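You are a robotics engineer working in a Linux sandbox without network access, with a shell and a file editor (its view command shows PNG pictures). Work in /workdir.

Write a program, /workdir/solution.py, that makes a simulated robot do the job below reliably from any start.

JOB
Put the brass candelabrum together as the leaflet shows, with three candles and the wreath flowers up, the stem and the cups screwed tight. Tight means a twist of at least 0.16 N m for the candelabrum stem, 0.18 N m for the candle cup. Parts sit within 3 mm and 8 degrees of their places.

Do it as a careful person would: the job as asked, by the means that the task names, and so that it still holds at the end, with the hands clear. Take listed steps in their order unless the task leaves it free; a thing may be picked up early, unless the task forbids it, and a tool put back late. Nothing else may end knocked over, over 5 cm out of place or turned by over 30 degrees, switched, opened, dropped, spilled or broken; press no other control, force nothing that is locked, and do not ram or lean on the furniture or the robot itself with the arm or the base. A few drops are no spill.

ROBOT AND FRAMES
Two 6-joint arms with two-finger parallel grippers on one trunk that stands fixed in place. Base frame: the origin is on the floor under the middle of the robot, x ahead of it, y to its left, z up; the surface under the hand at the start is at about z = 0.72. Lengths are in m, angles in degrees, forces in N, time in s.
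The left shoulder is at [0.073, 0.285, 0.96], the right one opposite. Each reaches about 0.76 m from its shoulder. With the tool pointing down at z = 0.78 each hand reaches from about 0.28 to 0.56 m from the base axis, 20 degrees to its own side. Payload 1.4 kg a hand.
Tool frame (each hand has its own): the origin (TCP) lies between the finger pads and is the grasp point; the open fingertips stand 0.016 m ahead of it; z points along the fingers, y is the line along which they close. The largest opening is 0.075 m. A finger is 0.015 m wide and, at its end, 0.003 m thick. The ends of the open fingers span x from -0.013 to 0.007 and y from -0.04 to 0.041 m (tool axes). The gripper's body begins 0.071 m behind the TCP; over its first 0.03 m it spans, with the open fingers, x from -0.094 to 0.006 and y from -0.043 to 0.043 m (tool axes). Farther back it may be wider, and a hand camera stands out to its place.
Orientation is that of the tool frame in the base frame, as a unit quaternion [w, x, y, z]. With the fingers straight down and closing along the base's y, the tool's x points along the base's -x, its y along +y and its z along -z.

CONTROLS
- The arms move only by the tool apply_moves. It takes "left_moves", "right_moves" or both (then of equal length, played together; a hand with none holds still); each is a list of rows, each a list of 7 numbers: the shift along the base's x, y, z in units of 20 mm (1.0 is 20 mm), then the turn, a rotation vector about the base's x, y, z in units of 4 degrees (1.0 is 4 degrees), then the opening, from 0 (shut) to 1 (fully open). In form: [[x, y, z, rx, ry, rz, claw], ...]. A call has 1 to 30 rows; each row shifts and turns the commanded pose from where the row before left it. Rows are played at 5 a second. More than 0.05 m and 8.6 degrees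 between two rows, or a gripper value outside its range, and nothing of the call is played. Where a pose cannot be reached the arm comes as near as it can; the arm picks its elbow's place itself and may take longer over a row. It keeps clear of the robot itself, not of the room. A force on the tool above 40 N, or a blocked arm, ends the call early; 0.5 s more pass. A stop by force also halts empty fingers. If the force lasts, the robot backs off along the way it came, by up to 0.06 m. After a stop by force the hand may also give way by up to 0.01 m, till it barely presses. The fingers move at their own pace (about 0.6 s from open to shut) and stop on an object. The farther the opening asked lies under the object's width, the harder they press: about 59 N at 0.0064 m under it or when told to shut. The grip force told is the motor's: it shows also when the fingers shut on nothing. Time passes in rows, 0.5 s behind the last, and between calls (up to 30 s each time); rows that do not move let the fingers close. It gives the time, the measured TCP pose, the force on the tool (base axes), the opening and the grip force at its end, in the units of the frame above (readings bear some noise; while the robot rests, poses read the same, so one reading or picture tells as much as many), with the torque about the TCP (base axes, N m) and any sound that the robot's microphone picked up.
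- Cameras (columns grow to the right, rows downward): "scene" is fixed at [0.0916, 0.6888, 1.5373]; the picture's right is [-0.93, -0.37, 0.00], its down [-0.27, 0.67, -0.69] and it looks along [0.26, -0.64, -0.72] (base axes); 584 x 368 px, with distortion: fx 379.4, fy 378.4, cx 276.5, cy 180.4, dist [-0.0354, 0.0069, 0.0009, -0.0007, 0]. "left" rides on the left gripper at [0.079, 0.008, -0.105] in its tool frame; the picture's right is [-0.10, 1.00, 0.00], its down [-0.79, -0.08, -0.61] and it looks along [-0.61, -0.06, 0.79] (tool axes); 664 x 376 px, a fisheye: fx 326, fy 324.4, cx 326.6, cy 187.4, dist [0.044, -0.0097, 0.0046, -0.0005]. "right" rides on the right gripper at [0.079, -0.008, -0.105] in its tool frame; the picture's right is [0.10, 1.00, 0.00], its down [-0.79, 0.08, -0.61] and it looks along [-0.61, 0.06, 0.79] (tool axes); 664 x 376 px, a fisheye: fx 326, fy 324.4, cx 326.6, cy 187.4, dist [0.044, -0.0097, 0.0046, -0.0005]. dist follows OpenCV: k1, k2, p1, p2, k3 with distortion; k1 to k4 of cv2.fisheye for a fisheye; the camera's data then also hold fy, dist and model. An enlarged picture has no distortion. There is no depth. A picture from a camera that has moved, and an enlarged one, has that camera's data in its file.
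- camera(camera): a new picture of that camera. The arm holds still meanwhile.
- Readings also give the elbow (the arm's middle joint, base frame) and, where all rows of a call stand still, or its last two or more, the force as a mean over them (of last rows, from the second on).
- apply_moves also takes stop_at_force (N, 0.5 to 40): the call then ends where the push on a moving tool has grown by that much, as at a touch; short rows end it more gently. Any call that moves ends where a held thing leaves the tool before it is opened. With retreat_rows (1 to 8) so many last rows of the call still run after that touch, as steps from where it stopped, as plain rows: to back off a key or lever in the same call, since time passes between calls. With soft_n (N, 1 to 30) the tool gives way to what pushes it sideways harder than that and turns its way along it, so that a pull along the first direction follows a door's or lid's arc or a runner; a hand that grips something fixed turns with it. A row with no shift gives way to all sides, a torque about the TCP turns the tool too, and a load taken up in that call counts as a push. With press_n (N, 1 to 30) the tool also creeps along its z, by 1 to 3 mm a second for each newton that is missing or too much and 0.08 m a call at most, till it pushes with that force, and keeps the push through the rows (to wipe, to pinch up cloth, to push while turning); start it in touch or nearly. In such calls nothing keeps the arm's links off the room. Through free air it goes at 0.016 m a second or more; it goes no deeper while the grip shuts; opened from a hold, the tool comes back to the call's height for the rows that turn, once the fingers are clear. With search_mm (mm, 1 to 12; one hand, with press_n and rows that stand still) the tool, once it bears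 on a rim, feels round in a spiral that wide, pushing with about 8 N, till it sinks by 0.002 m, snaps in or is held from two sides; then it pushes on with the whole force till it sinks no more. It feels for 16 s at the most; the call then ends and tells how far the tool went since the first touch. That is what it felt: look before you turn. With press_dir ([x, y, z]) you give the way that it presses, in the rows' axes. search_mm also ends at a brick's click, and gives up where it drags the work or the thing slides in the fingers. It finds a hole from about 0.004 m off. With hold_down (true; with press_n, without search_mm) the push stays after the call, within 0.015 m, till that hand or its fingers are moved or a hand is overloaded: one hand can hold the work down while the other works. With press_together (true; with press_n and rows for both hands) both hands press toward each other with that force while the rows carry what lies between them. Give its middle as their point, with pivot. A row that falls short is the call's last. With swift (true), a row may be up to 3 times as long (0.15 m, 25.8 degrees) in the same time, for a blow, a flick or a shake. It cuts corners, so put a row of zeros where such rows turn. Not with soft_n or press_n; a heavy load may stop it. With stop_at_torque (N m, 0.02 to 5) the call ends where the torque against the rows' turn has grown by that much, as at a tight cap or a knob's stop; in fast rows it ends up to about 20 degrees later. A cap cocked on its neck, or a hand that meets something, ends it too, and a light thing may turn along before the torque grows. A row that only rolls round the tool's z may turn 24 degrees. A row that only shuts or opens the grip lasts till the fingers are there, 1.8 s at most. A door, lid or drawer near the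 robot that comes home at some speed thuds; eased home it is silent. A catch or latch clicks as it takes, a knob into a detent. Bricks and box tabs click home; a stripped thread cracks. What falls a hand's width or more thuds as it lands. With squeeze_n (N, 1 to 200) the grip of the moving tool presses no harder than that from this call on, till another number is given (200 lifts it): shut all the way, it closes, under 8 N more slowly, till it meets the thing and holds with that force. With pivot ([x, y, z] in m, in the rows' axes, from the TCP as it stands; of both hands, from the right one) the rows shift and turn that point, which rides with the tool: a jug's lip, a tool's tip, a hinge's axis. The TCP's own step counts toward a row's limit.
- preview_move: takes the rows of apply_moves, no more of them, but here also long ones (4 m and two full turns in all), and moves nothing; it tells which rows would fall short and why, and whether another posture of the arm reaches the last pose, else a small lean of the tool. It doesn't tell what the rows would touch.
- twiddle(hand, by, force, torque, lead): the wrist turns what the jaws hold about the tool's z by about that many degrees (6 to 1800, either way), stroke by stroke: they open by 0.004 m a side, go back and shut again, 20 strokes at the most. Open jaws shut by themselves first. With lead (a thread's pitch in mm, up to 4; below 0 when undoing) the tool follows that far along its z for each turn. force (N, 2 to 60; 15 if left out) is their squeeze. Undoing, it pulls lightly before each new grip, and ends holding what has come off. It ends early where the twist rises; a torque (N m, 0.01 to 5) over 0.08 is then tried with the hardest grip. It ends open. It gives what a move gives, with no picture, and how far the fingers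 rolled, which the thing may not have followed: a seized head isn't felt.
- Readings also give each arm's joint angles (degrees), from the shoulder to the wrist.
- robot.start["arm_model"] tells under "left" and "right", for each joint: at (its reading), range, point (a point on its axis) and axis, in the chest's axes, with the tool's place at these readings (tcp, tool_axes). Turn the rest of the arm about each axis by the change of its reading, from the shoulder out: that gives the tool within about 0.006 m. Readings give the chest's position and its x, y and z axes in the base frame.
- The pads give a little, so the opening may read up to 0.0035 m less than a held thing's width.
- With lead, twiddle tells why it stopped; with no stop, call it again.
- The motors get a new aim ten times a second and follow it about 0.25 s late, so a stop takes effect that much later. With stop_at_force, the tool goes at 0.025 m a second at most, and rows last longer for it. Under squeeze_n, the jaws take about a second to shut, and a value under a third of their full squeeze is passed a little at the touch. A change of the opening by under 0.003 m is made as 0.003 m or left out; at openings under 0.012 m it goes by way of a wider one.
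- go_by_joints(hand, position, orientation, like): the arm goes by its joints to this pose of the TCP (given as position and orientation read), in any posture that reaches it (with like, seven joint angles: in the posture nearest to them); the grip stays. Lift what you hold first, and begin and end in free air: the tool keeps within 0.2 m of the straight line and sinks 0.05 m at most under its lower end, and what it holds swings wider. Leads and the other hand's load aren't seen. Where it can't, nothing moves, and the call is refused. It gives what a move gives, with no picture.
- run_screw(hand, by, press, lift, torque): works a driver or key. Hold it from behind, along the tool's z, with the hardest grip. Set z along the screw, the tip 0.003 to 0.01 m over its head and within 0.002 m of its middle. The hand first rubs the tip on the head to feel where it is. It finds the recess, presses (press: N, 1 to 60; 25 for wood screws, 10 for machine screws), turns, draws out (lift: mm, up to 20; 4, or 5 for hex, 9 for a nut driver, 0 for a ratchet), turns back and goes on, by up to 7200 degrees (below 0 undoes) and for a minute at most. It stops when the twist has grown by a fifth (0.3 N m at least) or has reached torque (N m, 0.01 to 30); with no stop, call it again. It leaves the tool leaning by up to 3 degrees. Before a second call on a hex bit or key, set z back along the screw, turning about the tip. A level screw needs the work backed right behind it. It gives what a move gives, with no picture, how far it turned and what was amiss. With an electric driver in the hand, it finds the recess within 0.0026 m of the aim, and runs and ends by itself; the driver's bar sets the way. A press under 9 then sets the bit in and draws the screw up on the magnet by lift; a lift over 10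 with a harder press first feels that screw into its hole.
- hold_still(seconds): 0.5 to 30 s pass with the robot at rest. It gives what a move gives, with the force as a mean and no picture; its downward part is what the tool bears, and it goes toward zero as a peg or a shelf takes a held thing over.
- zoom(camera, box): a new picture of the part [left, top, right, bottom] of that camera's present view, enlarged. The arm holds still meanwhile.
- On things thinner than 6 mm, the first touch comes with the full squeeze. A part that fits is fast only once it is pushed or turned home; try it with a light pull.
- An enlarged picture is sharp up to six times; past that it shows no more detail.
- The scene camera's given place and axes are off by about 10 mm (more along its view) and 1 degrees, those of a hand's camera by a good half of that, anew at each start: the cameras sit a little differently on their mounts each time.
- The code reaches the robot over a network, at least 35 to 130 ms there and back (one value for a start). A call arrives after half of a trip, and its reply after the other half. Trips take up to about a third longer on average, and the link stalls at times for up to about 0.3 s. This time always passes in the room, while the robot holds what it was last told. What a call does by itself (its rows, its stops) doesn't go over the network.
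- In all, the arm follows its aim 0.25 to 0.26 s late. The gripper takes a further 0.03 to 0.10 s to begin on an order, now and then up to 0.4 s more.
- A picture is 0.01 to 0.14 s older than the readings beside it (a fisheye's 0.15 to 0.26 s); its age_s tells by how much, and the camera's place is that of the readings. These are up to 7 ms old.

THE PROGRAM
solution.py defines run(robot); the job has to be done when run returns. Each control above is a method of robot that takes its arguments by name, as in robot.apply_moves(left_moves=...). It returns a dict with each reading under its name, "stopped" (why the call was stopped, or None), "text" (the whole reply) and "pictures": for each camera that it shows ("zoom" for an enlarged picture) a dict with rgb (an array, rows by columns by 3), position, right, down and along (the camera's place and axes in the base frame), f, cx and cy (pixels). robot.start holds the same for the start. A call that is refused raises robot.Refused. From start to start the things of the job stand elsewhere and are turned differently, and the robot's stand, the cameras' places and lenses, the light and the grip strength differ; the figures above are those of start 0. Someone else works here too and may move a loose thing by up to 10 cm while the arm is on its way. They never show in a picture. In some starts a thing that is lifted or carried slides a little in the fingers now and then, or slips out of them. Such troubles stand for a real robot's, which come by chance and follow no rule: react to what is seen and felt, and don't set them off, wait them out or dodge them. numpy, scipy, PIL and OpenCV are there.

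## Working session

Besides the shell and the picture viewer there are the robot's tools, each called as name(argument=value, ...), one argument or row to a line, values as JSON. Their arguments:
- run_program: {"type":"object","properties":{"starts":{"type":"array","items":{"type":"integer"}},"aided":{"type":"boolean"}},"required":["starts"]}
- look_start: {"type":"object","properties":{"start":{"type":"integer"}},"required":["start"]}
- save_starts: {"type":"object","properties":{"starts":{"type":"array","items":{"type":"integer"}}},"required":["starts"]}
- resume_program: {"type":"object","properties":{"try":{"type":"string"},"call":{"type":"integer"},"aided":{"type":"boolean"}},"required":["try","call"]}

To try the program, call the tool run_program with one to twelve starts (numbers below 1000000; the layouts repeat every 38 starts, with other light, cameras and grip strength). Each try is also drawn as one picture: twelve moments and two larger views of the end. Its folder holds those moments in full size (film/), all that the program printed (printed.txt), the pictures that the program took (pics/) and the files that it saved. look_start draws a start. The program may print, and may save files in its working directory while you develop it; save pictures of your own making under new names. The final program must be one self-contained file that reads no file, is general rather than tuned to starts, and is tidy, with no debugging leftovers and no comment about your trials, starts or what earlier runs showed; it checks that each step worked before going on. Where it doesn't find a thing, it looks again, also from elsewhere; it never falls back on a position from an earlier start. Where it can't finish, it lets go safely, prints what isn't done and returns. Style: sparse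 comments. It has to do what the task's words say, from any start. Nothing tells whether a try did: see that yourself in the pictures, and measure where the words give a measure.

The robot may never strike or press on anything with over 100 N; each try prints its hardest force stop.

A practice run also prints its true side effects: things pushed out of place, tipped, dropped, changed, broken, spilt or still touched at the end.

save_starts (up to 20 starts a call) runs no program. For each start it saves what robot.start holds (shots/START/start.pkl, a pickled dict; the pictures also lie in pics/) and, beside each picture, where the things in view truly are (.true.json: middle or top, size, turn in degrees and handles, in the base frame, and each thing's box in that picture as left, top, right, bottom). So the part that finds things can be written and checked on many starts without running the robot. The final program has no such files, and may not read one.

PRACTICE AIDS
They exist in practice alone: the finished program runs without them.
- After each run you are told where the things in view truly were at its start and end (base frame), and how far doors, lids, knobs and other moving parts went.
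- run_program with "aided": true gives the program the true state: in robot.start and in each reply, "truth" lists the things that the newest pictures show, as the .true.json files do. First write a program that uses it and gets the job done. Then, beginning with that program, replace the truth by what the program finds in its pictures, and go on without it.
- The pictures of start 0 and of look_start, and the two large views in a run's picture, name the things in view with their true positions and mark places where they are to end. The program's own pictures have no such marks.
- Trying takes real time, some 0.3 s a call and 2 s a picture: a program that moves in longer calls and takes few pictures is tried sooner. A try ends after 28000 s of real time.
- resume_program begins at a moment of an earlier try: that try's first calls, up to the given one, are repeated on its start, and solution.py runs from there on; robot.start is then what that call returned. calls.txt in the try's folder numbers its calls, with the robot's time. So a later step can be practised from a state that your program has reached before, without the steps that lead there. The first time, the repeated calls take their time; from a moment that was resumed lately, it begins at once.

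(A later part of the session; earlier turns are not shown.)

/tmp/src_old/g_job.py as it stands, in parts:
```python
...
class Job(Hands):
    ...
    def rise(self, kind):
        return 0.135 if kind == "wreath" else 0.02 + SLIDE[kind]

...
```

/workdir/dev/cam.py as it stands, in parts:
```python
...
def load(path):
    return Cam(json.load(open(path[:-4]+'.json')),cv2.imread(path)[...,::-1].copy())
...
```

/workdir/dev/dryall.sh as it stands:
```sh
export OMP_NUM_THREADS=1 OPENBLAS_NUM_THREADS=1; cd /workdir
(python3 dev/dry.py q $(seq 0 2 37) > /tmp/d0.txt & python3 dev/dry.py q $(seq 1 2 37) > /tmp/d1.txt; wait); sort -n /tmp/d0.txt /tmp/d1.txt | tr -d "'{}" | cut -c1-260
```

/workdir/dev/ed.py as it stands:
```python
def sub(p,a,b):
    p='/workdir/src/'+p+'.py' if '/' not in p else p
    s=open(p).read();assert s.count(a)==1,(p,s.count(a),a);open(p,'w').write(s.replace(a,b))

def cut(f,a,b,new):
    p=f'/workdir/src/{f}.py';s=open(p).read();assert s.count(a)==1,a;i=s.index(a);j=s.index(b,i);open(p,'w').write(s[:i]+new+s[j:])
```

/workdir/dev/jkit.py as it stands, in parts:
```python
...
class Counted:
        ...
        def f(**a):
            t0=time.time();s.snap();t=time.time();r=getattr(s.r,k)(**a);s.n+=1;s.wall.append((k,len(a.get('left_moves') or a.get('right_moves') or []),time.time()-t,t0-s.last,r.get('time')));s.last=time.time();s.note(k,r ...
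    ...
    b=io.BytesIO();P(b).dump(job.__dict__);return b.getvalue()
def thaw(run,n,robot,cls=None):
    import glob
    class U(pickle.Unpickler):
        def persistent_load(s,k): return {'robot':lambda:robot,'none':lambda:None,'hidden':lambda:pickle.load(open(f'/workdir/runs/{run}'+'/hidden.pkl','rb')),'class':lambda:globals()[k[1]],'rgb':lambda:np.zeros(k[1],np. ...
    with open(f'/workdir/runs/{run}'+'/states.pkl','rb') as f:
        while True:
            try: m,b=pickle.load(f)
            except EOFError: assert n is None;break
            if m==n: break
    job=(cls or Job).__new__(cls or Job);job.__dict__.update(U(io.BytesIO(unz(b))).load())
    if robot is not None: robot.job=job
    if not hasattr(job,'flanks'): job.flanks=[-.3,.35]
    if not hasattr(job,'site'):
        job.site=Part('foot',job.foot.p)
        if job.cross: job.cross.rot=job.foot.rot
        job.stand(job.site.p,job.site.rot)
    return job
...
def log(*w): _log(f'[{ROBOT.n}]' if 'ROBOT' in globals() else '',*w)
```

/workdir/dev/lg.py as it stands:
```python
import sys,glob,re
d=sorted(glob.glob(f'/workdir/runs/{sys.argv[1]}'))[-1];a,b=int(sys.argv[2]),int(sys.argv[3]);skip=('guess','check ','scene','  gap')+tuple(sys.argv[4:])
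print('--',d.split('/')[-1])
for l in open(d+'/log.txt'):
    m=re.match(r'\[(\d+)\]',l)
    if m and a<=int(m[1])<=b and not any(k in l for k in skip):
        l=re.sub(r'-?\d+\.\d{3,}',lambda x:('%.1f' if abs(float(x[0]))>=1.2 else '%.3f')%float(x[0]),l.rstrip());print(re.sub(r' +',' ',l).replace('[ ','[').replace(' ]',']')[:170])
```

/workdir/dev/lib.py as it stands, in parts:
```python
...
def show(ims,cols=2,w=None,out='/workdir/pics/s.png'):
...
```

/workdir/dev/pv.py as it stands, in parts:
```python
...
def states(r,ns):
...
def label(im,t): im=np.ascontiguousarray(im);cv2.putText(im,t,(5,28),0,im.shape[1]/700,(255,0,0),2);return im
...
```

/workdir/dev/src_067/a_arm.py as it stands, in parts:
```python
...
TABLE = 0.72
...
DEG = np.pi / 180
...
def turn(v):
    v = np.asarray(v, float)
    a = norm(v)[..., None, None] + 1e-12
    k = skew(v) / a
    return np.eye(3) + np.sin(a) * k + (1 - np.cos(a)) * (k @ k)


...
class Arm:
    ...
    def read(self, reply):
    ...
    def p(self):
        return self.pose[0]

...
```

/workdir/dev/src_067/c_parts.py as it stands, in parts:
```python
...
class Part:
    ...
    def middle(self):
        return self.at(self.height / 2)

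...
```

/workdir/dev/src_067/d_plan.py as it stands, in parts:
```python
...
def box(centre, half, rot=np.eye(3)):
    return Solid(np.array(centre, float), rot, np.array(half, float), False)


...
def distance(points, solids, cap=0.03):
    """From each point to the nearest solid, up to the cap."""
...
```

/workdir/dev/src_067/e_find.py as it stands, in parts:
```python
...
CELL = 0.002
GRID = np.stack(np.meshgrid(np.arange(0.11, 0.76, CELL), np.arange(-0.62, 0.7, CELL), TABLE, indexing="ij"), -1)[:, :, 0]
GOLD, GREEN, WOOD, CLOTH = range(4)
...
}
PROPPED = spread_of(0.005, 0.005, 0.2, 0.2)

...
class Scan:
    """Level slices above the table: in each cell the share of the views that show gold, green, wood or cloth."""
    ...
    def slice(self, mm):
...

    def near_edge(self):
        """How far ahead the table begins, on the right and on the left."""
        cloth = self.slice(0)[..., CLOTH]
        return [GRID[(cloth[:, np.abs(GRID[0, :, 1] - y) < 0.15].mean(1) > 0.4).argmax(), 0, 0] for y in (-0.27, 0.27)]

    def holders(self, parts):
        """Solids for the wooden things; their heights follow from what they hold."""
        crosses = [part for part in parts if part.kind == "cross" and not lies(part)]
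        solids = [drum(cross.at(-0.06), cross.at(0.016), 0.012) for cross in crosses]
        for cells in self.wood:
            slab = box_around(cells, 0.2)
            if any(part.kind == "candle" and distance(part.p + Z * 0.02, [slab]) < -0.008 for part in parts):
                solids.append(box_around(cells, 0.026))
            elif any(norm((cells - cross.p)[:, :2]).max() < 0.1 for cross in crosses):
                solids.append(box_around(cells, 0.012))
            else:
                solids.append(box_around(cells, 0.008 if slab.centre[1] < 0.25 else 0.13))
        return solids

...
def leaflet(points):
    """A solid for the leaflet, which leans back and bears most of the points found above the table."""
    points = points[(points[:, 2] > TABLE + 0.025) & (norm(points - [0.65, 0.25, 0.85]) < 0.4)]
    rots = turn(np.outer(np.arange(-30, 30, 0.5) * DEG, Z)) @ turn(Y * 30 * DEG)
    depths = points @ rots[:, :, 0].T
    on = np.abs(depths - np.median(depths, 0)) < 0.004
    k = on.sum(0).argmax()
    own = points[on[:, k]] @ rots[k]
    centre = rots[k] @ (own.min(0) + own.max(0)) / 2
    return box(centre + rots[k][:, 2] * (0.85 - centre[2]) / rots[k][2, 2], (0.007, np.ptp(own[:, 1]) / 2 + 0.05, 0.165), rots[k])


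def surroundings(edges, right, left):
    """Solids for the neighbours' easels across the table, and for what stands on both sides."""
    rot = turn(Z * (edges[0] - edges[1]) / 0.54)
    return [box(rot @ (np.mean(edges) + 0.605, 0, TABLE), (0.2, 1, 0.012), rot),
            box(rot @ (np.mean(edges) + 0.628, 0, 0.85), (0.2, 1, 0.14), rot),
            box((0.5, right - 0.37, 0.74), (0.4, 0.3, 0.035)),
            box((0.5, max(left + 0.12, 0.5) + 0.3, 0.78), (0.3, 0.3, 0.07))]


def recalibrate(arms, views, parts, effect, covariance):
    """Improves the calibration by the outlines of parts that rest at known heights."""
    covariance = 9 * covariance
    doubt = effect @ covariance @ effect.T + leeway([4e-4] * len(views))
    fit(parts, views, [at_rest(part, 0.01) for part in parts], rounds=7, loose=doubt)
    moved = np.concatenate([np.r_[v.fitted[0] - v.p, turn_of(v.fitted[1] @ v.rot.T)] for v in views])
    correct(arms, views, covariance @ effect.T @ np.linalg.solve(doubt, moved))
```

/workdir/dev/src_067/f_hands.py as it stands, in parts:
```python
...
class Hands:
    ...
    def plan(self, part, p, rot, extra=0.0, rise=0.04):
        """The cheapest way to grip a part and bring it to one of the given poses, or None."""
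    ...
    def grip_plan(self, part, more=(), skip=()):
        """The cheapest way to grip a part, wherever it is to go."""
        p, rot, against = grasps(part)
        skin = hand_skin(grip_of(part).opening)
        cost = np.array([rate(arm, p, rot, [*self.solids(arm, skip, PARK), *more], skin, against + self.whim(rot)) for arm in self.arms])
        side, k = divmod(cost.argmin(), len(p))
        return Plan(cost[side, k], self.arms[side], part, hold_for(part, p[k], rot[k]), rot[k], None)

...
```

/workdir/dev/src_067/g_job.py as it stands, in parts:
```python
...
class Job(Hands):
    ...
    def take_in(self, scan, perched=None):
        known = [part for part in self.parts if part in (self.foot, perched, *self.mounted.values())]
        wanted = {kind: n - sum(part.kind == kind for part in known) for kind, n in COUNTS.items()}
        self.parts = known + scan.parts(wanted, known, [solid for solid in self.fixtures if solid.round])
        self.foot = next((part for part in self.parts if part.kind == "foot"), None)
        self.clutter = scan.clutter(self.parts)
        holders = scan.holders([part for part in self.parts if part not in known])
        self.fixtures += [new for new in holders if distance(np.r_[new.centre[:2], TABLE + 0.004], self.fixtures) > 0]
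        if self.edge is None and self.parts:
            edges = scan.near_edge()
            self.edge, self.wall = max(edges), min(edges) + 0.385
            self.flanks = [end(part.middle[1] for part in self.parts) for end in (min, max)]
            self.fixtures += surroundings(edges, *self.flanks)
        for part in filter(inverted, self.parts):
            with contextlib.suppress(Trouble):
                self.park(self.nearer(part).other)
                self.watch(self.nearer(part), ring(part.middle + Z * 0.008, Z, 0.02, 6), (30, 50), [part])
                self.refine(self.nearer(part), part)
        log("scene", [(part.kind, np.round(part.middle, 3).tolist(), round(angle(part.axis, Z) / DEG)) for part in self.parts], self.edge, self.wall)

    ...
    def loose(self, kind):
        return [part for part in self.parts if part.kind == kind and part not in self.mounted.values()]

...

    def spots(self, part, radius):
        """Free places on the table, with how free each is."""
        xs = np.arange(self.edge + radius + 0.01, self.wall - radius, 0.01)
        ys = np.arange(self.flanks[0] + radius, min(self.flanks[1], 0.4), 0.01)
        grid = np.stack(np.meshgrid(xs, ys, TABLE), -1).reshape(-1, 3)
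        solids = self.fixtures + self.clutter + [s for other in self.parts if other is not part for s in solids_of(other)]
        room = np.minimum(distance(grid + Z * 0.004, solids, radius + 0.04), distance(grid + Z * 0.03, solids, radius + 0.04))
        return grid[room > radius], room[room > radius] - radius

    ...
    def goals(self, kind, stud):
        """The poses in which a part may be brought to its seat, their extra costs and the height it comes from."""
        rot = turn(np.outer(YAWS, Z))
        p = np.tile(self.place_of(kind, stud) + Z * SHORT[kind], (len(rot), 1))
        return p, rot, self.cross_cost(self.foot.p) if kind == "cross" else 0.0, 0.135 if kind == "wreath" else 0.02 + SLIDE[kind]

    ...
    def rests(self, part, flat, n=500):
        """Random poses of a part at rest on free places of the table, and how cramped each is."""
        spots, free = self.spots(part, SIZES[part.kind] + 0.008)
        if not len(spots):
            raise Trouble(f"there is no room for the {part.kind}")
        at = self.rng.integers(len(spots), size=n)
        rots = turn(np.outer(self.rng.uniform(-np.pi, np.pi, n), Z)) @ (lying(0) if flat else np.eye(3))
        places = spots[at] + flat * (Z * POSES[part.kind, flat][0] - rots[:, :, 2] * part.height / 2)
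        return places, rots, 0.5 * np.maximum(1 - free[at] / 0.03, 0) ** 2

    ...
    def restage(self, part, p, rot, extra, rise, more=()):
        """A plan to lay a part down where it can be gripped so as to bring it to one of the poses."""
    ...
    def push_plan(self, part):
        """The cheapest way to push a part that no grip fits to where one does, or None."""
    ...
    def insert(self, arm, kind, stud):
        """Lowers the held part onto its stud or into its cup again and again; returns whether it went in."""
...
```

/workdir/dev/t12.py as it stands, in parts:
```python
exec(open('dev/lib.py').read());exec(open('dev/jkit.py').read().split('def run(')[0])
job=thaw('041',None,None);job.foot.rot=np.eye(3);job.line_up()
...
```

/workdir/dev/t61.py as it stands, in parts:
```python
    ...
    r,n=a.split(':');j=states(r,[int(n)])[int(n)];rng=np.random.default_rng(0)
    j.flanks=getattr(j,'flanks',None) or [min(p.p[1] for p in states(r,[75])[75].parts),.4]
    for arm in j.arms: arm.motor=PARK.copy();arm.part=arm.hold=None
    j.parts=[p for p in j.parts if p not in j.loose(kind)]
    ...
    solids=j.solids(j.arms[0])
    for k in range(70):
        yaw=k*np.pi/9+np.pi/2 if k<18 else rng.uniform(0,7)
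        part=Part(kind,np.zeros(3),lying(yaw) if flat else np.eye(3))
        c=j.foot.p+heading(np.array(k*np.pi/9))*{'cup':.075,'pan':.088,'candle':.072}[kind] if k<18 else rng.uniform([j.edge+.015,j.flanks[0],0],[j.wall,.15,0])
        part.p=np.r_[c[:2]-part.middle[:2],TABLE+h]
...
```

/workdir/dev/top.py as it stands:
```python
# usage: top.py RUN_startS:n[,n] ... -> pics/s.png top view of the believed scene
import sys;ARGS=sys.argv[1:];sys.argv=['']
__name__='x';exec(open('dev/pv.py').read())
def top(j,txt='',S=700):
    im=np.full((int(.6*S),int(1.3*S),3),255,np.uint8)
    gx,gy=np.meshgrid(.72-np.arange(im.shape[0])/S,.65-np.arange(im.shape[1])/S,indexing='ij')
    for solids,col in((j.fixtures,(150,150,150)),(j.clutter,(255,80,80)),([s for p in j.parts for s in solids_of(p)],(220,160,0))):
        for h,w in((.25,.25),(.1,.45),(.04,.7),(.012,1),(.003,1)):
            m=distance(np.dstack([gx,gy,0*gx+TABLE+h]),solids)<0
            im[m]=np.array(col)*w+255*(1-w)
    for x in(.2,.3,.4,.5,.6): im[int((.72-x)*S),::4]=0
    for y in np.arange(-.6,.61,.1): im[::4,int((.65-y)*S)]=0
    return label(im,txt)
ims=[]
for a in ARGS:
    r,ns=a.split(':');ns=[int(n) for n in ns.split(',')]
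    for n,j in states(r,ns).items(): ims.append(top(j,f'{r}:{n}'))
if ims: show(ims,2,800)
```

View /workdir/pics/s.png

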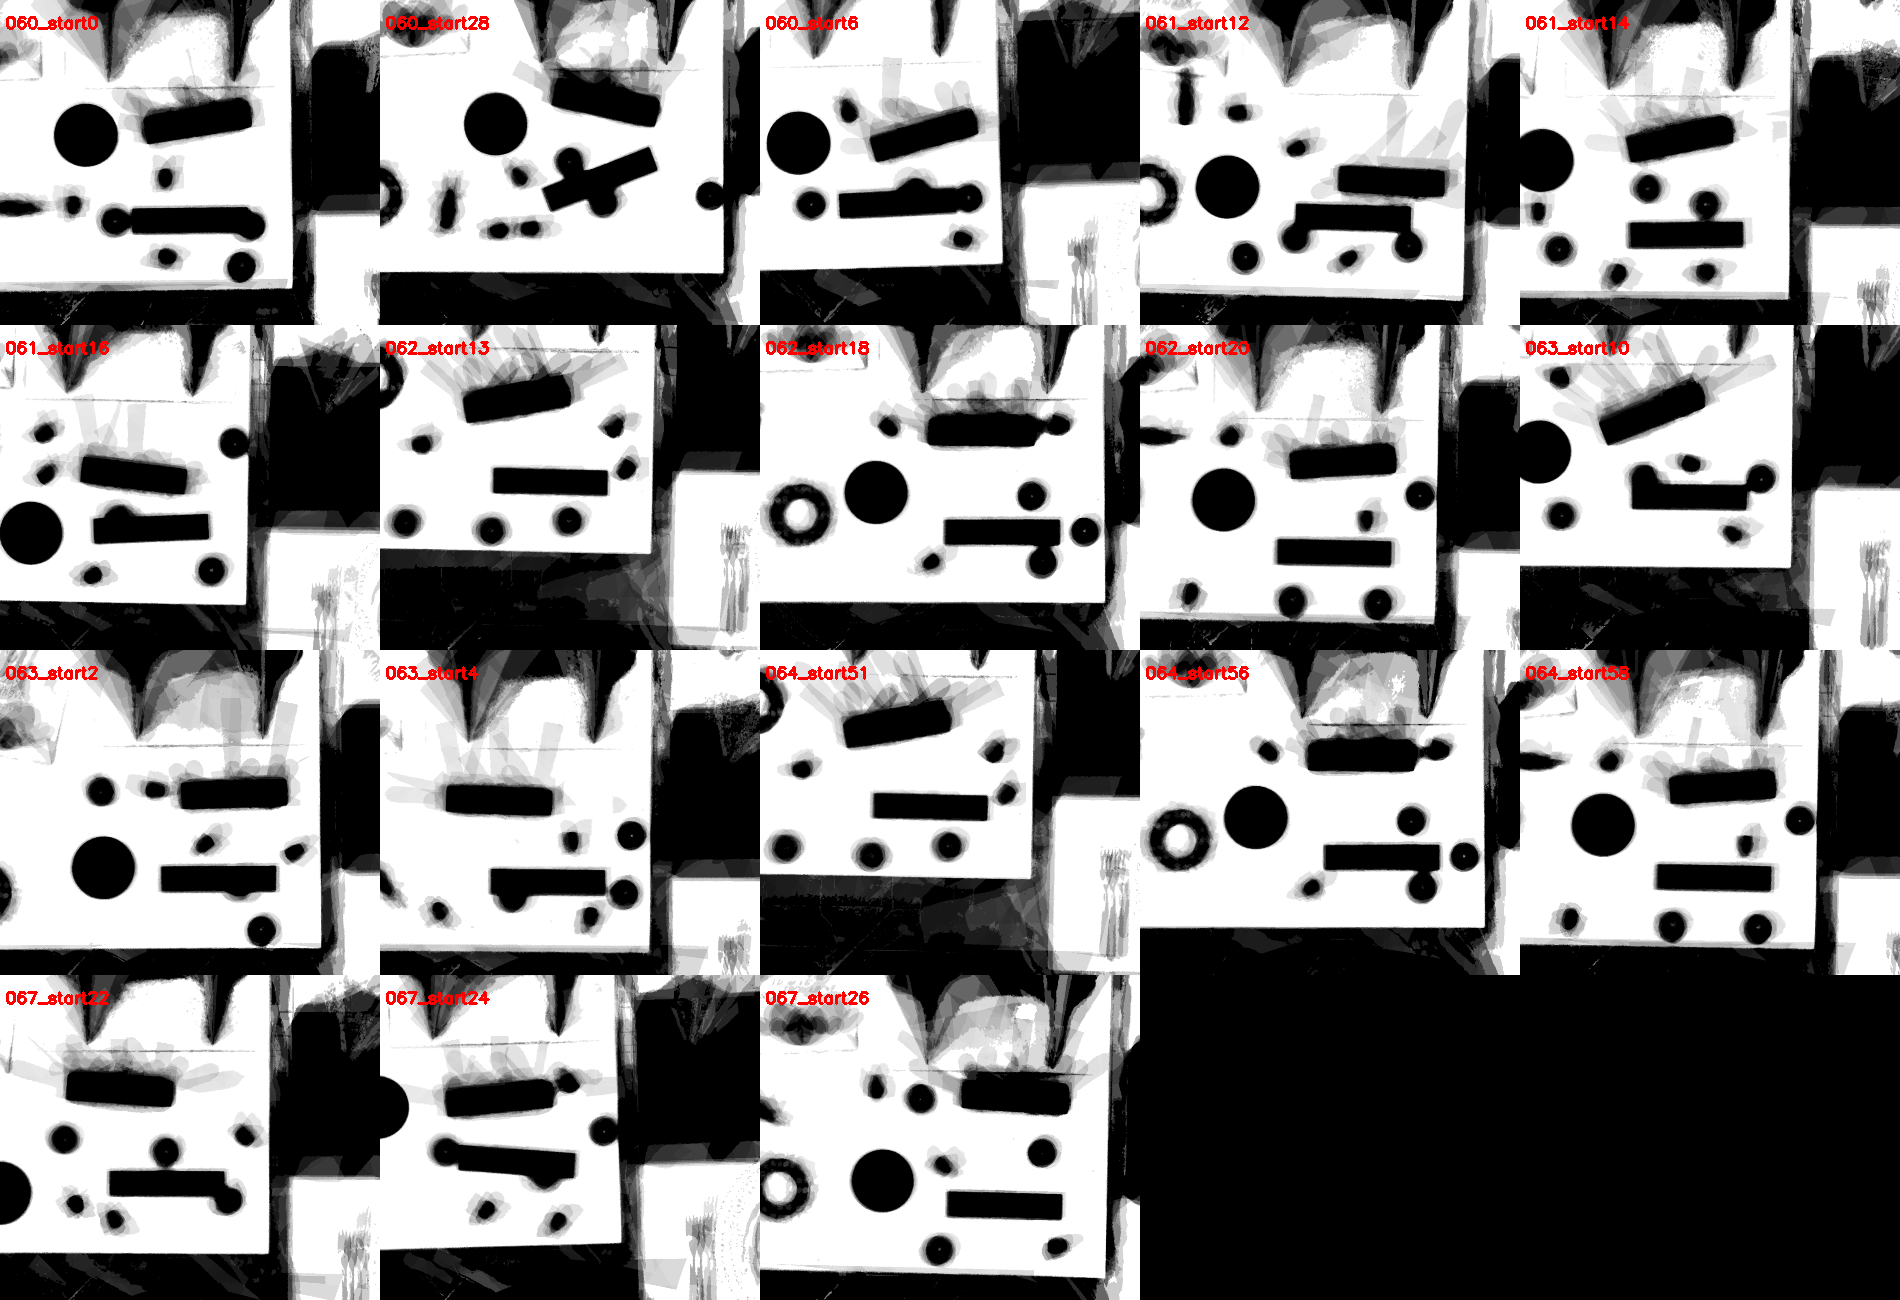

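```bash
cd /workdir; grep -n "edge\b\|flanks\|\.wall" src/g_job.py dev/dry.py | cut -c1-190; sed -n '/^class Part/,/^def /p' src/c_parts.py; cat dev/dry.py | head -70
```

```text
src/g_job.py:28:        self.foot = self.site = self.hidden = self.edge = self.wall = self.flanks = None
src/g_job.py:64:        if self.edge is None and self.parts:
src/g_job.py:65:            edges = scan.near_edge()
src/g_job.py:66:            self.edge, self.wall = max(edges), min(edges) + 0.385
src/g_job.py:67:            self.flanks = [end(part.middle[1] for part in self.parts) for end in (min, max)]
src/g_job.py:68:            self.fixtures += surroundings(edges, *self.flanks)
src/g_job.py:74:        log("scene", [(part.kind, np.round(part.middle, 3).tolist(), round(angle(part.axis, Z) / DEG)) for part in self.parts], self.edge, self.wall)
src/g_job.py:290:        xs = np.arange(self.edge + radius + 0.01, self.wall - radius, 0.01)
src/g_job.py:291:        ys = np.arange(self.flanks[0] + radius, min(self.flanks[1], 0.4), 0.01)
src/g_job.py:303:        cost += np.maximum(8 - p[..., 0] / 0.04, 0) ** 2 + np.maximum(3 - (self.wall - p[..., 0]) / 0.04, 0) ** 2
src/g_job.py:424:            if free.min() < min(free[0], 0) - 0.002 or moved.middle[0] < self.edge + 0.04 or moved.middle[1] < self.flanks[0] + 0.02:
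src/g_job.py:649:        if self.edge is None:
dev/dry.py:45:        s.edge=.167+max(sh,0);s.wall=s.edge+.385
dev/dry.py:46:        s.fixtures+=surroundings([s.edge]*2,s.parts)+[box((s.edge+.405+.075,.3,.85),(.007,.25,.165),turn(Y*30*DEG))]
dev/dry.py:47:        log('have',collections.Counter(p.kind for p in s.parts),s.edge,s.wall)
dev/dry.py:70:    im[int((job.edge-.11)/CELL)]=0
class Part:
    """A part; p is the middle of its underside and the third column of rot its axis."""

    def __init__(self, kind, p, rot=np.eye(3), shape=None):
        self.kind, self.p, self.rot, self.shape = kind, np.array(p, float), rot, shape or SHAPES[kind]

    @property
    def axis(self):
        return self.rot[:, 2]

    @property
    def height(self):
        return self.shape[-1][:, 2].max() if self.kind != "cross" else 0.02

    def at(self, height):
        return self.p + self.axis * height

    def pieces(self):
        return [self.p + piece @ self.rot.T for piece in self.shape]

    @property
    def middle(self):
        return self.at(self.height / 2)

    def copy(self):
        return Part(self.kind, self.p, self.rot, self.shape)

    def within(self, p, rot):
        """The part as seen from a frame."""
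        return Part(self.kind, (self.p - p) @ rot, rot.T @ self.rot)

    def place(self, local, p, rot):
        self.p, self.rot = p + rot @ local.p, rot @ local.rot


def finger_pieces(gap):
import sys;ARGS=sys.argv[1:]
exec(open('/workdir/dev/lib.py').read());exec(open('/workdir/dev/ykit.py').read())
import time,traceback;sys.path.insert(0,'/workdir/dev');import lay
LINES=[]
def log(*w): LINES.append(' '.join(map(str,w)))
class Refused(Exception): pass
class FR:
    Refused=Refused
    def __init__(s,n): s.start=pickle.load(open(f'/workdir/shots/{n}/start.pkl','rb'))
ST=collections.Counter()
def follow(s,path,rest=0,free=True,push=(0,0,0),**o):
    path=np.atleast_2d(path);ST['rows']+=len(path)+rest+3;ST['calls']+=1
    if np.minimum(path-LOW,HIGH-path).min()<-2*DEG: log('LIMIT',np.round(path[-1]/DEG))
    stop=None
    if 'stop_at_torque' in o:
        if o['stop_at_torque']>.2 or JOB.turned[JOB.key]>950*DEG: path=path[:1];stop='torque'
    s.motor=path[-1].copy();s.slack=np.zeros(6)
    if s.part: s.part.place(s.hold,*s.pose)
    return stop
def grip(s,opening,force=None):
    s.opening=float(np.clip(opening,0,OPENING));ST['rows']+=6;ST['calls']+=1
    s.gap=s.opening or JOB.width
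Arm.follow=follow;Arm.grip=grip;Arm.wait=lambda s,rows=2:ST.update(rows=rows+3,calls=1);Arm.zoom=lambda *a:None
class Dry(Job):
    def explore(s):
        T=lay.truth(s.n);s.parts,_=from_truth(T)
        for a in s.arms: a.follow(PARK)
        names={t['name']:t for t in T};s.foot=next(p for p in s.parts if p.kind=='foot')
        for p in s.parts:
            if p.axis[2]<.5: p.p[2]=TABLE+.0145
            if p.kind=='cross': s.fixtures+=[box([*p.p[:2],.726],[.07,.04,.006],p.rot),drum(p.at(-.06),p.at(.016),.012)]
        for k,h in(('candle block',.026),('drip pan board',.008)):
            if k in names:
                t=names[k];s.fixtures.append(box([*t['centre'][:2],TABLE+h/2],[t['size'][0]/2,t['size'][1]/2,h/2],turn(Z*t['yaw']*DEG)))
                if h<.01: s.fixtures+=[box(np.array(t['centre'])+k*.085*heading(np.array(t['yaw']*DEG)),[.006,.006,.013]) for k in(-1,0,1)]
            else: log('no',k)
        if 'drip pan board' in names:
            b=names['drip pan board'];bc=np.array(b['centre']);bx=heading(np.array(b['yaw']*DEG))
            for t in T:
                if t['name']=='drip pan' and t['tilt']>2:
                    p=min(s.parts,key=lambda p:norm(p.middle-t['centre']));d=np.array(t['centre'])-bc;d[2]=0;near=bx*np.clip(d@bx,-.085,.085);out=unit(d-near)
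                    p.rot=turn(np.cross(Z,out)*t['tilt']*DEG);p.p=np.array(t['centre'])-p.axis*.0055
        places=np.array([p.middle for p in s.parts])
        sh=np.round((names['drip pan board']['centre'][0]-.31)/.05)*.05 if 'drip pan board' in names else np.ceil((places[:,0].max()-.545)/.05)*.05
        s.edge=.167+max(sh,0);s.wall=s.edge+.385
        s.fixtures+=surroundings([s.edge]*2,s.parts)+[box((s.edge+.405+.075,.3,.85),(.007,.25,.165),turn(Y*30*DEG))]
        log('have',collections.Counter(p.kind for p in s.parts),s.edge,s.wall)
        for k,n in COUNTS.items():
            m=n-sum(p.kind==k for p in s.parts)
            for st in [st for st in STEPS if st[0]==k][::-1][:m]: s.done.add(st)
    def look_again(s):
        if s.setbacks>1: s.setbacks=9;raise Trouble('x')
    def refine(s,arm,part): s.width=grip_of(part).width
    def check_hold(s,arm): pass
    def measure(s,arm,part,stud,views=None,doubt=1):
        if arm.part is not part: part.p=s.place_of(part.kind,stud);part.rot=swing(part.axis,Z)@part.rot
        return np.eye(3)*1e-8
    def screw(s,kind,stud): s.width=KNOBS[kind][1];return Job.screw(s,kind,stud)
    def install(s,*key):
        s.key=key;t=time.time()
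        try: return Job.install(s,*key)
        finally: log('   time',round(time.time()-t,1))
def plan_pic(job,title=''):
    im=np.full(GRID.shape[:2]+(3,),255,np.uint8)
    for h,col in((.003,(200,200,255)),(.02,(120,120,255)),(.08,(255,0,0))):
        m=distance(GRID+Z*h,job.fixtures+job.clutter)<0;im[m&~ndimage.binary_erosion(m)]=col
    for p in job.parts:
        m=footprint(p.pieces());im[m&~ndimage.binary_erosion(m)]=(0,0,0) if p in job.mounted.values() else (0,160,0)
        if p.kind=='cup' and lies(p): im[footprint(p.pieces()[-1:])]=(255,0,255)
    im[int((job.edge-.11)/CELL)]=0
```

```bash
cd /workdir; python3 - <<'E'
import sys;sys.path.insert(0,'dev')
from ed import *
cut('e_find','    def near_edge(self):','    def holders(self, parts):','''    def table(self):
        """The table's axes and its near right corner, from the edges of the cloth."""
        rises = [ndimage.gaussian_filter(self.slice(0)[..., CLOTH], 1.5, order) for order in ((1, 0), (0, 1))]
        rises = rises[0] * (GRID[..., 0] < 0.4), rises[1] * (GRID[..., 1] < -0.2)
        choices = []
        for rot in turn(np.outer(np.arange(-8, 8, 0.2) * DEG, Z)):
            cells = np.round((GRID @ rot + 1) / CELL).astype(int)
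            votes = [ndimage.gaussian_filter1d(np.bincount(cells[..., k].ravel(), rise.ravel()), 1) for k, rise in enumerate(rises)]
            choices.append((sum(map(max, votes)), Table(rot @ [*(vote.argmax() * CELL - 1 for vote in votes), TABLE], rot)))
        return max(choices, key=lambda choice: choice[0])[1]

''')
cut('e_find','def surroundings(','def recalibrate(','''def surroundings(table):
    """Solids for the neighbours' easels across the table, and for what stands on both sides."""
    solids = [box((0.523, 0.235, 0.1325), (0.014, 0.225, 0.165), turn(-Y * 30 * DEG))]
    solids += [box((0.507, y, 0.083), (0.074, 0.01, 0.12), turn(Y * 16.5 * DEG)) for y in (0.109, 0.361)]
    solids += [box((0.78, 0.5, 0.13), (0.2, 1, 0.14)), box((0.61, 1.4, 0.13), (0.2, 0.5, 0.14)),
               box((0.25, 1.3, 0.06), (0.25, 0.3, 0.07)), box((0.3, -0.33, 0.02), (0.4, 0.3, 0.035)),
               box((0.5, -0.41, 0.1), (0.25, 0.3, 0.11))]
    return [box(table.p + table.rot @ solid.centre, solid.half, table.rot @ solid.rot) for solid in solids]


''')
sub('e_find','PROPPED = spread_of','''DEPTH = 0.385  # of this side of the table
Table = collections.namedtuple("Table", "p rot")
PROPPED = spread_of''')
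sub('g_job','self.hidden = self.edge = self.wall = self.flanks = None','self.hidden = self.table = None')
cut('g_job','        if self.edge is None and self.parts:','        for part in filter(inverted','''        if self.table is None:
            self.table = scan.table()
            self.fixtures += surroundings(self.table)
''')
sub('g_job',', self.edge, self.wall)',', self.table.p)')
cut('g_job','        xs = np.arange(self.edge + radius','        solids = self.fixtures + self.clutter + [s','''        xs, ys = np.arange(radius + 0.015, DEPTH - radius, 0.01), np.arange(radius + 0.04, 0.85, 0.01)
        grid = self.table.p + np.stack(np.meshgrid(xs, ys, 0), -1).reshape(-1, 3) @ self.table.rot.T
''')
sub('g_job','''    def spots(self, part, radius):''','''    def inward(self, p):
        """How far points lie from the table's near and right edges."""
        return (p - self.table.p) @ self.table.rot[:, :2]

    def spots(self, part, radius):''')
sub('g_job','(self.wall - p[..., 0])','(DEPTH - self.inward(p)[..., 0])')
sub('g_job','moved.middle[0] < self.edge + 0.04 or moved.middle[1] < self.flanks[0] + 0.02','self.inward(moved.middle).min() < 0.04')
sub('g_job','        if self.edge is None:','        if self.table is None:')
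sub('g_job','''        return places, rots, 0.5 * np.maximum(1 - free[at] / 0.03, 0) ** 2''','''        return places, rots, 0.5 * np.maximum(1 - free[at] / 0.03, 0) ** 2 + np.maximum(1 - self.inward(spots[at]).min(1) / 0.12, 0) ** 2''')
sub('g_job','and how cramped each is."""','and how cramped or near the edge each is."""')
sub('dev/dry.py','''        s.edge=.167+max(sh,0);s.wall=s.edge+.385
        s.fixtures+=surroundings([s.edge]*2,s.parts)+[box((s.edge+.405+.075,.3,.85),(.007,.25,.165),turn(Y*30*DEG))]
        log('have',collections.Counter(p.kind for p in s.parts),s.edge,s.wall)''','''        s.edge=.167+max(sh,0);s.table=Table(np.array([s.edge,min(names['cross arm']['centre'][1]-.84,places[:,1].min()-.03),TABLE]),np.eye(3))
        s.fixtures+=surroundings(s.table)+[box((s.edge+.405+.095,s.table.p[1]+.72,.85),(.007,.25,.165),turn(Y*30*DEG))]
        log('have',collections.Counter(p.kind for p in s.parts),s.edge)''')
sub('dev/jkit.py',"    if not hasattr(job,'flanks'): job.flanks=[-.3,.35]\n","")
E
cat > /tmp/a.py <<'E'
import sys;sys.argv=['']
exec(open('dev/top.py').read());sys.path.insert(0,'dev');import lay
D=pickle.load(open('/tmp/cloth.pkl','rb'));ims=[]
for r,(c,e) in D.items():
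    s=Scan.__new__(Scan);s.slices={0:np.dstack([np.float32(c)]*4)};t=s.table()
    j=states(r,[80])[80];lf=j.fixtures[0]
    W=[np.round(((f.centre-t.p)@t.rot)[1]-(np.abs(f.rot)@f.half)[1],2) for f in j.fixtures if not f.round and abs(f.half[2]-.065)<1e-4]
    print(r,np.round(t.p@t.rot,3)[:2],round(np.arctan2(t.rot[1,0],t.rot[0,0])/DEG,1),round(np.mean(e),3),'leaflet',np.round((lf.centre-t.p)@t.rot,2)[:2],round(lf.half[1],2),'wood',min(W,default=0))
    im=np.dstack([np.uint8(c*255)]*3);m=distance(GRID+Z*.004,surroundings(t)+[lf])<0;im[m&~ndimage.binary_erosion(m)]=(255,0,0);ims.append(label(im[::-1,::-1],r))
show(ims[::6],3,600)
E
timeout 500 python3 /tmp/a.py
```

```text
060_start0 [ 0.176 -0.448] 0.6 0.178 leaflet [0.49 0.71] 0.25 wood 0.98
060_start1 [ 0.168 -0.5  ] 0.0 0.169 leaflet [0.51 0.7 ] 0.24 wood 0.98
060_start28 [ 0.214 -0.548] 0.0 0.215 leaflet [0.51 0.72] 0.24 wood 0.97
060_start5 [ 0.156 -0.498] 1.4 0.158 leaflet [0.49 0.73] 0.24 wood 0.97
060_start6 [ 0.222 -0.352] 1.4 0.222 leaflet [0.47 0.71] 0.24 wood 0.98
060_start7 [ 0.26 -0.4 ] 2.0 0.26 leaflet [0.5 0.7] 0.24 wood 0.97
061_start12 [ 0.17  -0.504] -1.2 0.171 leaflet [0.53 0.69] 0.25 wood 0.98
061_start13 [ 0.308 -0.396] -1.2 0.309 leaflet [0.54 0.7 ] 0.24 wood 0.97
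061_start14 [ 0.162 -0.398] -0.4 0.164 leaflet [0.5  0.74] 0.23 wood 0.97
061_start15 [ 0.262 -0.498] -1.0 0.263 leaflet [0.47 0.71] 0.24 wood 0.98
061_start16 [ 0.206 -0.35 ] -1.0 0.206 leaflet [0.5 0.7] 0.23 wood 0.95
061_start9 [ 0.158 -0.502] 0.6 0.159 leaflet [0.52 0.74] 0.24 wood 0.98
062_start13 [ 0.308 -0.396] -1.2 0.309 leaflet [0.54 0.7 ] 0.24 wood 0.97
062_start17 [ 0.22 -0.5 ] -0.4 0.22 leaflet [0.51 0.72] 0.24 wood 0.98
062_start18 [ 0.204 -0.55 ] 0.0 0.205 leaflet [0.54 0.7 ] 0.24 wood 0.98
062_start19 [ 0.218 -0.552] -1.2 0.218 leaflet [0.52 0.7 ] 0.24 wood 0.98
062_start20 [ 0.168 -0.45 ] -0.8 0.17 leaflet [0.52 0.69] 0.25 wood 0.98
062_start21 [ 0.272 -0.35 ] -0.4 0.272 leaflet [0.49 0.71] 0.24 wood 0.98
063_start10 [ 0.276 -0.4  ] -0.6 0.277 leaflet [0.51 0.76] 0.22 wood 0.98
063_start11 [ 0.214 -0.404] -0.8 0.214 leaflet [0.51 0.71] 0.24 wood 0.98
063_start2 [ 0.16  -0.504] 0.4 0.162 leaflet [0.48 0.73] 0.24 wood 0.98
063_start3 [ 0.214 -0.5  ] 0.6 0.215 leaflet [0.52 0.71] 0.25 wood 0.98
063_start4 [ 0.156 -0.4  ] -0.4 0.157 leaflet [0.47 0.71] 0.25 wood 0.98
063_start8 [ 0.208 -0.45 ] 0.8 0.208 leaflet [0.51 0.71] 0.23 wood 0.98
064_start51 [ 0.308 -0.398] -1.0 0.308 leaflet [0.54 0.71] 0.23 wood 0.97
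064_start55 [ 0.218 -0.5  ] -0.2 0.219 leaflet [0.52 0.72] 0.24 wood 0.97
064_start56 [ 0.204 -0.55 ] 0.0 0.204 leaflet [0.54 0.7 ] 0.24 wood 0.98
064_start57 [ 0.218 -0.55 ] -1.4 0.218 leaflet [0.51 0.78] 0.34 wood 0.98
064_start58 [ 0.168 -0.45 ] -0.8 0.168 leaflet [0.52 0.7 ] 0.25 wood 0.98
064_start59 [ 0.27  -0.348] -0.6 0.272 leaflet [0.5  0.71] 0.24 wood 0.98
067_start22 [ 0.202 -0.398] -0.2 0.203 leaflet [0.45 0.73] 0.24 wood 0.96
067_start23 [ 0.21  -0.498] -1.0 0.21 leaflet [0.5  0.74] 0.24 wood 0.98
067_start24 [ 0.212 -0.35 ] 1.6 0.213 leaflet [0.52 0.71] 0.23 wood 0.98
067_start25 [ 0.264 -0.504] 2.0 0.264 leaflet [0.49 0.7 ] 0.24 wood 0.98
067_start26 [ 0.166 -0.548] -1.2 0.167 leaflet [0.51 0.73] 0.23 wood 0.97
067_start27 [ 0.218 -0.352] 1.4 0.218 leaflet [0.48 0.73] 0.22 wood 0.98
```

View /workdir/pics/s.png

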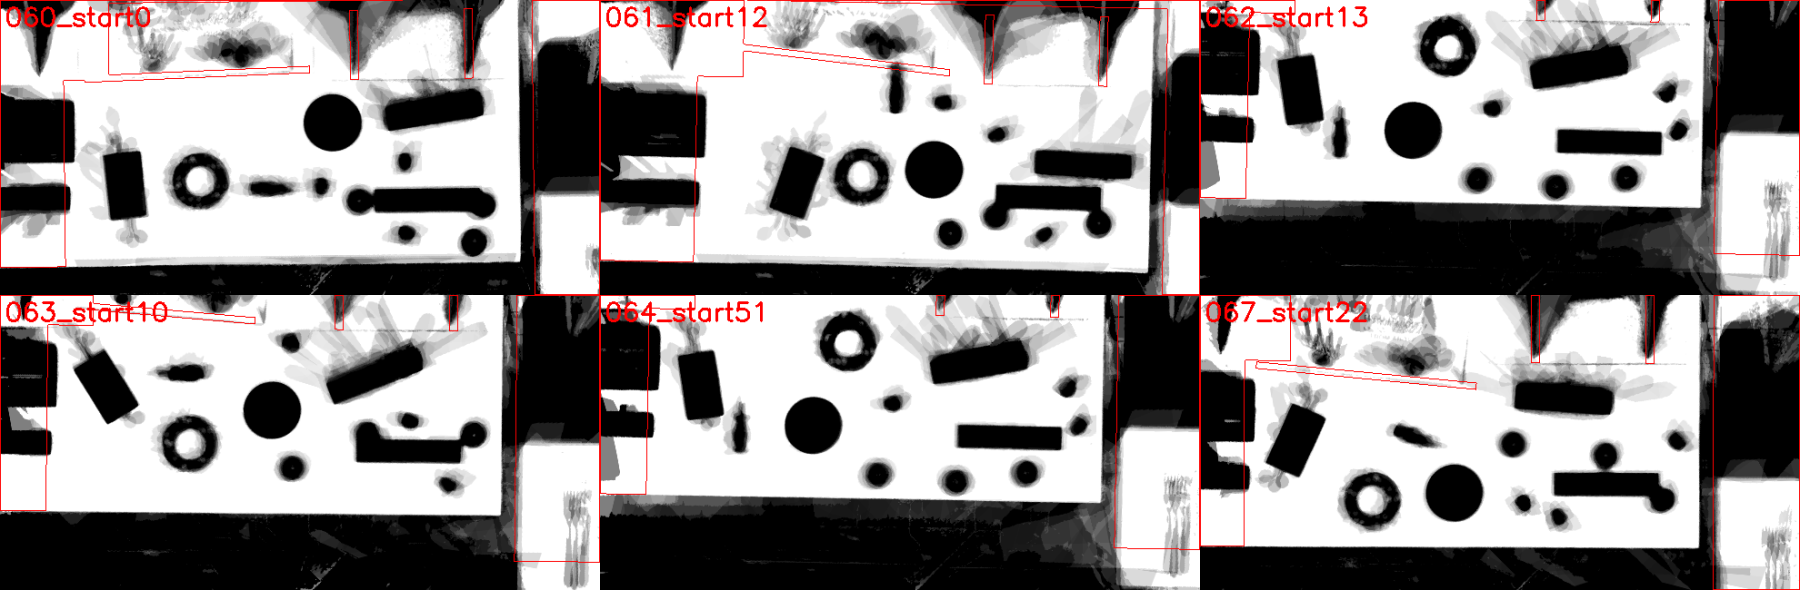

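```bash
cd /workdir; python3 - <<'E'
import sys;sys.path.insert(0,'dev')
from ed import *
sub('e_find','''    return box(centre + rots[k][:, 2] * (0.85 - centre[2]) / rots[k][2, 2], (0.007, np.ptp(own[:, 1]) / 2 + 0.05, 0.165), rots[k])''','''    half = max(np.ptp(own[:, 1]) / 2 + 0.03, 0.42 - np.ptp(own[:, 1]) / 2)
    return box(centre + rots[k][:, 2] * (0.85 - centre[2]) / rots[k][2, 2], (0.007, half, 0.165), rots[k])''')
sub('dev/jkit.py',"    if not hasattr(job,'site'):","    upgrade(job,run)\n    if not hasattr(job,'site'):")
sub('dev/jkit.py',"def thaw(","""def upgrade(job,run):
    if not hasattr(job,'table') and job.edge is not None:
        s=Scan.__new__(Scan);s.slices={0:np.dstack([np.float32(pickle.load(open('/workdir/dev/cloth.pkl','rb'))[run][0])]*4)};job.table=s.table()
        job.fixtures=[f for f in job.fixtures if f.half[0]<.19]+surroundings(job.table)
    return job
def thaw(""")
sub('dev/t61.py',"    j.flanks=getattr(j,'flanks',None) or [min(p.p[1] for p in states(r,[75])[75].parts),.4]\n","    upgrade(j,r)\n")
sub('dev/t61.py',"rng.uniform([j.edge+.015,j.flanks[0],0],[j.wall,.15,0])","j.table.p+j.table.rot@rng.uniform([.015,.015,0],[.47,.6,0])")
sub('dev/t61.py',"for k in range(70):","for k in [*range(0,18,4),*range(18,90)]:")
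E
cp /tmp/cloth.pkl dev/; cat dev/t57.py; cat > /tmp/a.py <<'E'
import sys;sys.argv=['']
exec(open('dev/top.py').read())
for r,n,kind,stud in(('067_start26',588,'cup',-1),):
    j=upgrade(states(r,[n])[n],r);j.setbacks=0;c=j.loose(kind)[0];g=j.goals(kind,stud)
    for f in(lambda:j.plan(c,*g),lambda:j.restage(c,*g),lambda:j.grip_plan(c),lambda:j.push_plan(c)):
        p=f();print(p and (p.cost,p.arm.hand,p.rot[:,2],p.goal and p.goal.middle))
E
timeout 300 python3 /tmp/a.py; timeout 400 python3 dev/t61.py candle 067_start23:606 067_start27:654
```

```text
# offline fetch planning at a state
import sys;ARGS=sys.argv[1:];sys.argv=['']
__name__='x';exec(open('dev/pv.py').read())
import time
class Stop(Exception): pass
for a in ARGS:
    r,n=a.split(':');j=states(r,[int(n)])[int(n)];j.setbacks=0
    def pick(plan): print('   hold',plan.hold.p,plan.hold.axis,'tool z',plan.rot[:,2]);raise Stop
    j.pick=pick;t=time.time()
    try: j.fetch(*j.step)
    except (Stop,Trouble) as e: print(a,e,round(time.time()-t),'s')
(np.float64(0.7494640499328458), 'right', array([ 0.7047,  0.0593, -0.707 ]), array([0.3319, 0.0306, 0.8382]))
(np.float64(1.6422842020976054), 'right', array([ 0.7047,  0.0593, -0.707 ]), array([0.4555, 0.1145, 0.7345]))
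(np.float64(0.40954185401995347), 'right', array([ 0.7047,  0.0593, -0.707 ]), None)
(np.float64(-0.8567588866815429), 'right', array([ 0.6531, -0.1047, -0.75  ]), array([ 0.5319, -0.0271,  0.7343]))
067_start23:606 {0: array([0, 3, 2]), 1: array([ 0, 31,  2])} 40
067_start27:654 {0: array([0, 4, 1]), 1: array([ 0, 31,  6])} 68
```

View /workdir/pics/s.png

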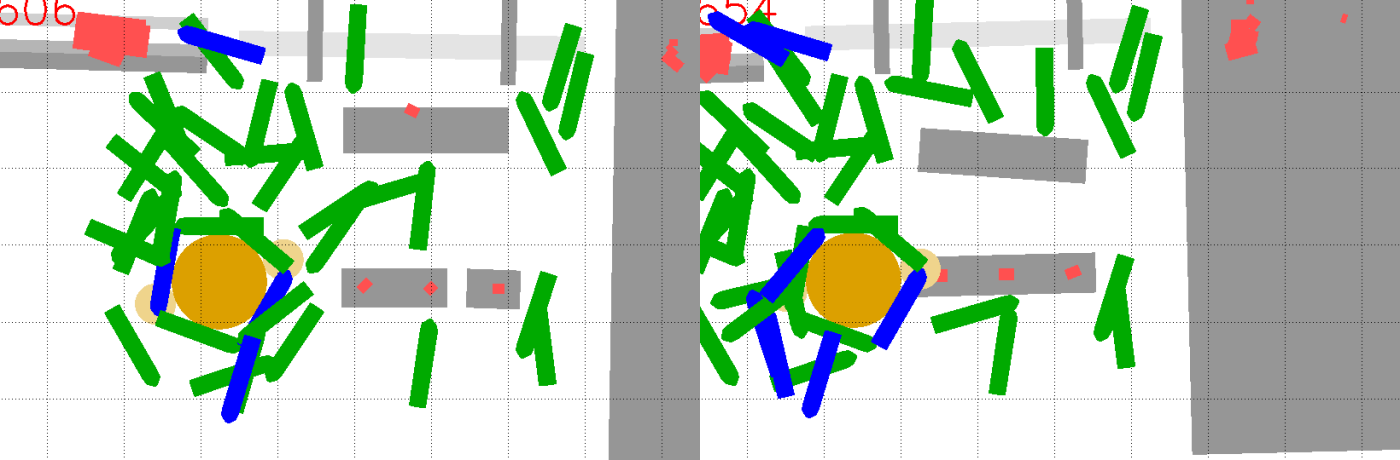

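```bash
cd /workdir; (timeout 1500 bash dev/dryall.sh > /tmp/dry.out 2>&1 &) ; timeout 100 python3 dev/lg.py 067_start22 267 393 watch measure poses | cut -c1-150 | head -60; timeout 100 python3 dev/lg.py 067_start22 700 778 watch measure poses | cut -c1-150 | head -40
```

```text
-- 067_start22
[267] sits cross [0.205 1.145 -0.193] 0.7
[267] == done ('cross', 0)
[267] plan pan 1 [np.float64(0.64), np.float64(0.3), np.float64(0.84)] left (array([0.314, 0.152, 0.816]), array([0., 0., 1.]))
[271] refine pan 1 1.0 [1.5 0.155 1.057] [0. -0. 1.]
[272] pick pan left [-2.0 -1.158 0.998] tilt 0.0 [-0. -0. 0.015]
[273] pick pan left [-0.962 -0.875 -0.011] tilt 0.0 [-0. -0. 0.015]
[291] peck [0. 0.] [-2.4 -1.3 0.5] [-0.7 0.3 3.7]
[298] peck [-0.8 -0.4] [-1.1 1.4 0.3] [0.3 -1.2 4.4]
[305] peck [-1.1 -0.1] [-1. 0.7 0.7] [-1. 1.2 2.]
[312] peck [-1.3 0.1] [1.8 -0.5 0.7] [-1. -0.7 3.6]
[319] peck [-0.9 -0.] [0.2 1. 0.5] [0.4 -0.1 3.3]
[326] peck [-0.9 0.2] [-0.6 0.8 0.7] [-0.8 0.7 4.3]
[336] peck [-1. 0.3] [0.8 0.2 0.7] [0.1 0.1 4.5]
[343] peck [-0.8 0.4] [0.7 0.8 0.6] [0. 0.9 3.2]
[350] peck [-0.7 0.5] [0.4 -0.1 1.] [1.3 -1.2 4.]
[357] peck [-0.6 0.5] [-0.2 0.6 1.2] [0.2 0.6 4.]
[364] peck [-0.6 0.6] [-0.8 1.5 1.] [0.6 -0.1 4.1]
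[371] peck [-0.8 0.9] [0.5 0.5 1.] [0.4 1. 4.3]
[381] peck [-0.7 1.] [-0.8 -0. -10.] [0.4 0.6 0.4]
[384] down [-0.7 0.4 -10.2] [3. -1.1 -2.1]
[393] sits pan [-0.542 0.355 0.029] 1.5
[393] == done ('pan', 1)
[393] plan pan -1 [np.float64(0.42), np.float64(0.62)] right (array([0.374, -0.013, 0.816]), array([0., 0., 1.]))
-- 067_start22
[700] sits candle [0.237 -0.397 0.025] 0.7
[700] == done ('candle', 1)
[700] plan candle -1 [np.float64(0.42), np.float64(0.32)] right (array([0.375, -0.013, 0.831]), array([0., 0., 1.]))
[704] refine candle 1 0.81 [0.595 1.031 -0.746] [0. -0. 1.]
[705] pick candle right [0.764 0.258 0.704] tilt 20.0 [0.027 0. 0.075]
[709] hold [0.98 0.54 0.56 0.54 0.49 0.46] [0, 7, 8, 19, 24, 31]
[718] peck [0. 0.] [-0.3 -0.3 -8.5] [0.5 -0.1 1.8]
[721] down [0. 0. 0.] [-0.1 -0.3 4.5]
[726] peck [-0.1 -0.1] [-0.6 -0.1 -7.3] [0.2 -0.4 0.9]
[729] down [0. 0. 0.] [-0.7 0.4 3.1]
[734] peck [-0.2 -0.1] [-0.6 -0.4 -7.7] [-0.3 -1.8 -0.3]
[737] down [0. 0. 0.] [3.3 3.6 2.6]
[742] peck [-0.4 -0.2] [-0.5 -0.2 -6.6] [0.4 -0.3 1.3]
[745] down [0. 0. 0.] [-1.7 -1.3 -0.4]
[750] peck [-0.5 -0.3] [-0.3 -0.5 -4.4] [0.4 0. 1.6]
[753] down [0. 0. 0.] [0.5 -0.7 1.9]
[758] peck [-0.5 -0.4] [-0.3 -0.4 -6.5] [0.2 -0.9 1.5]
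[761] down [0. 0. 0.] [2.1 2.3 3.4]
[770] peck [-0.6 -0.5] [0.1 -0.2 -5.2] [-0.3 -0.2 1.7]
[773] down [-0.1 -0.2 -21.6] [1.1 0.1 4.5]
[778] sits candle [1.029 -0.627 -0.158] 0.7
[778] == done ('candle', -1)
[778] plan candle 0 [np.float64(0.43)] right (array([0.344, 0.069, 0.856]), array([0., 0., 1.]))
```

```bash
cd /workdir; sleep 420; cat dev/dryall.sh; cat /tmp/dry.out | cut -c1-150 | tail -45; pgrep -f dry.py
```

```text
export OMP_NUM_THREADS=1 OPENBLAS_NUM_THREADS=1; cd /workdir
(python3 dev/dry.py q $(seq 0 2 37) > /tmp/d0.txt & python3 dev/dry.py q $(seq 1 2 37) > /tmp/d1.txt; wait); sort -n /tmp/d0.txt /tmp/d1.txt | tr -d "'{}" | cut -c1-260
5930
5933
```

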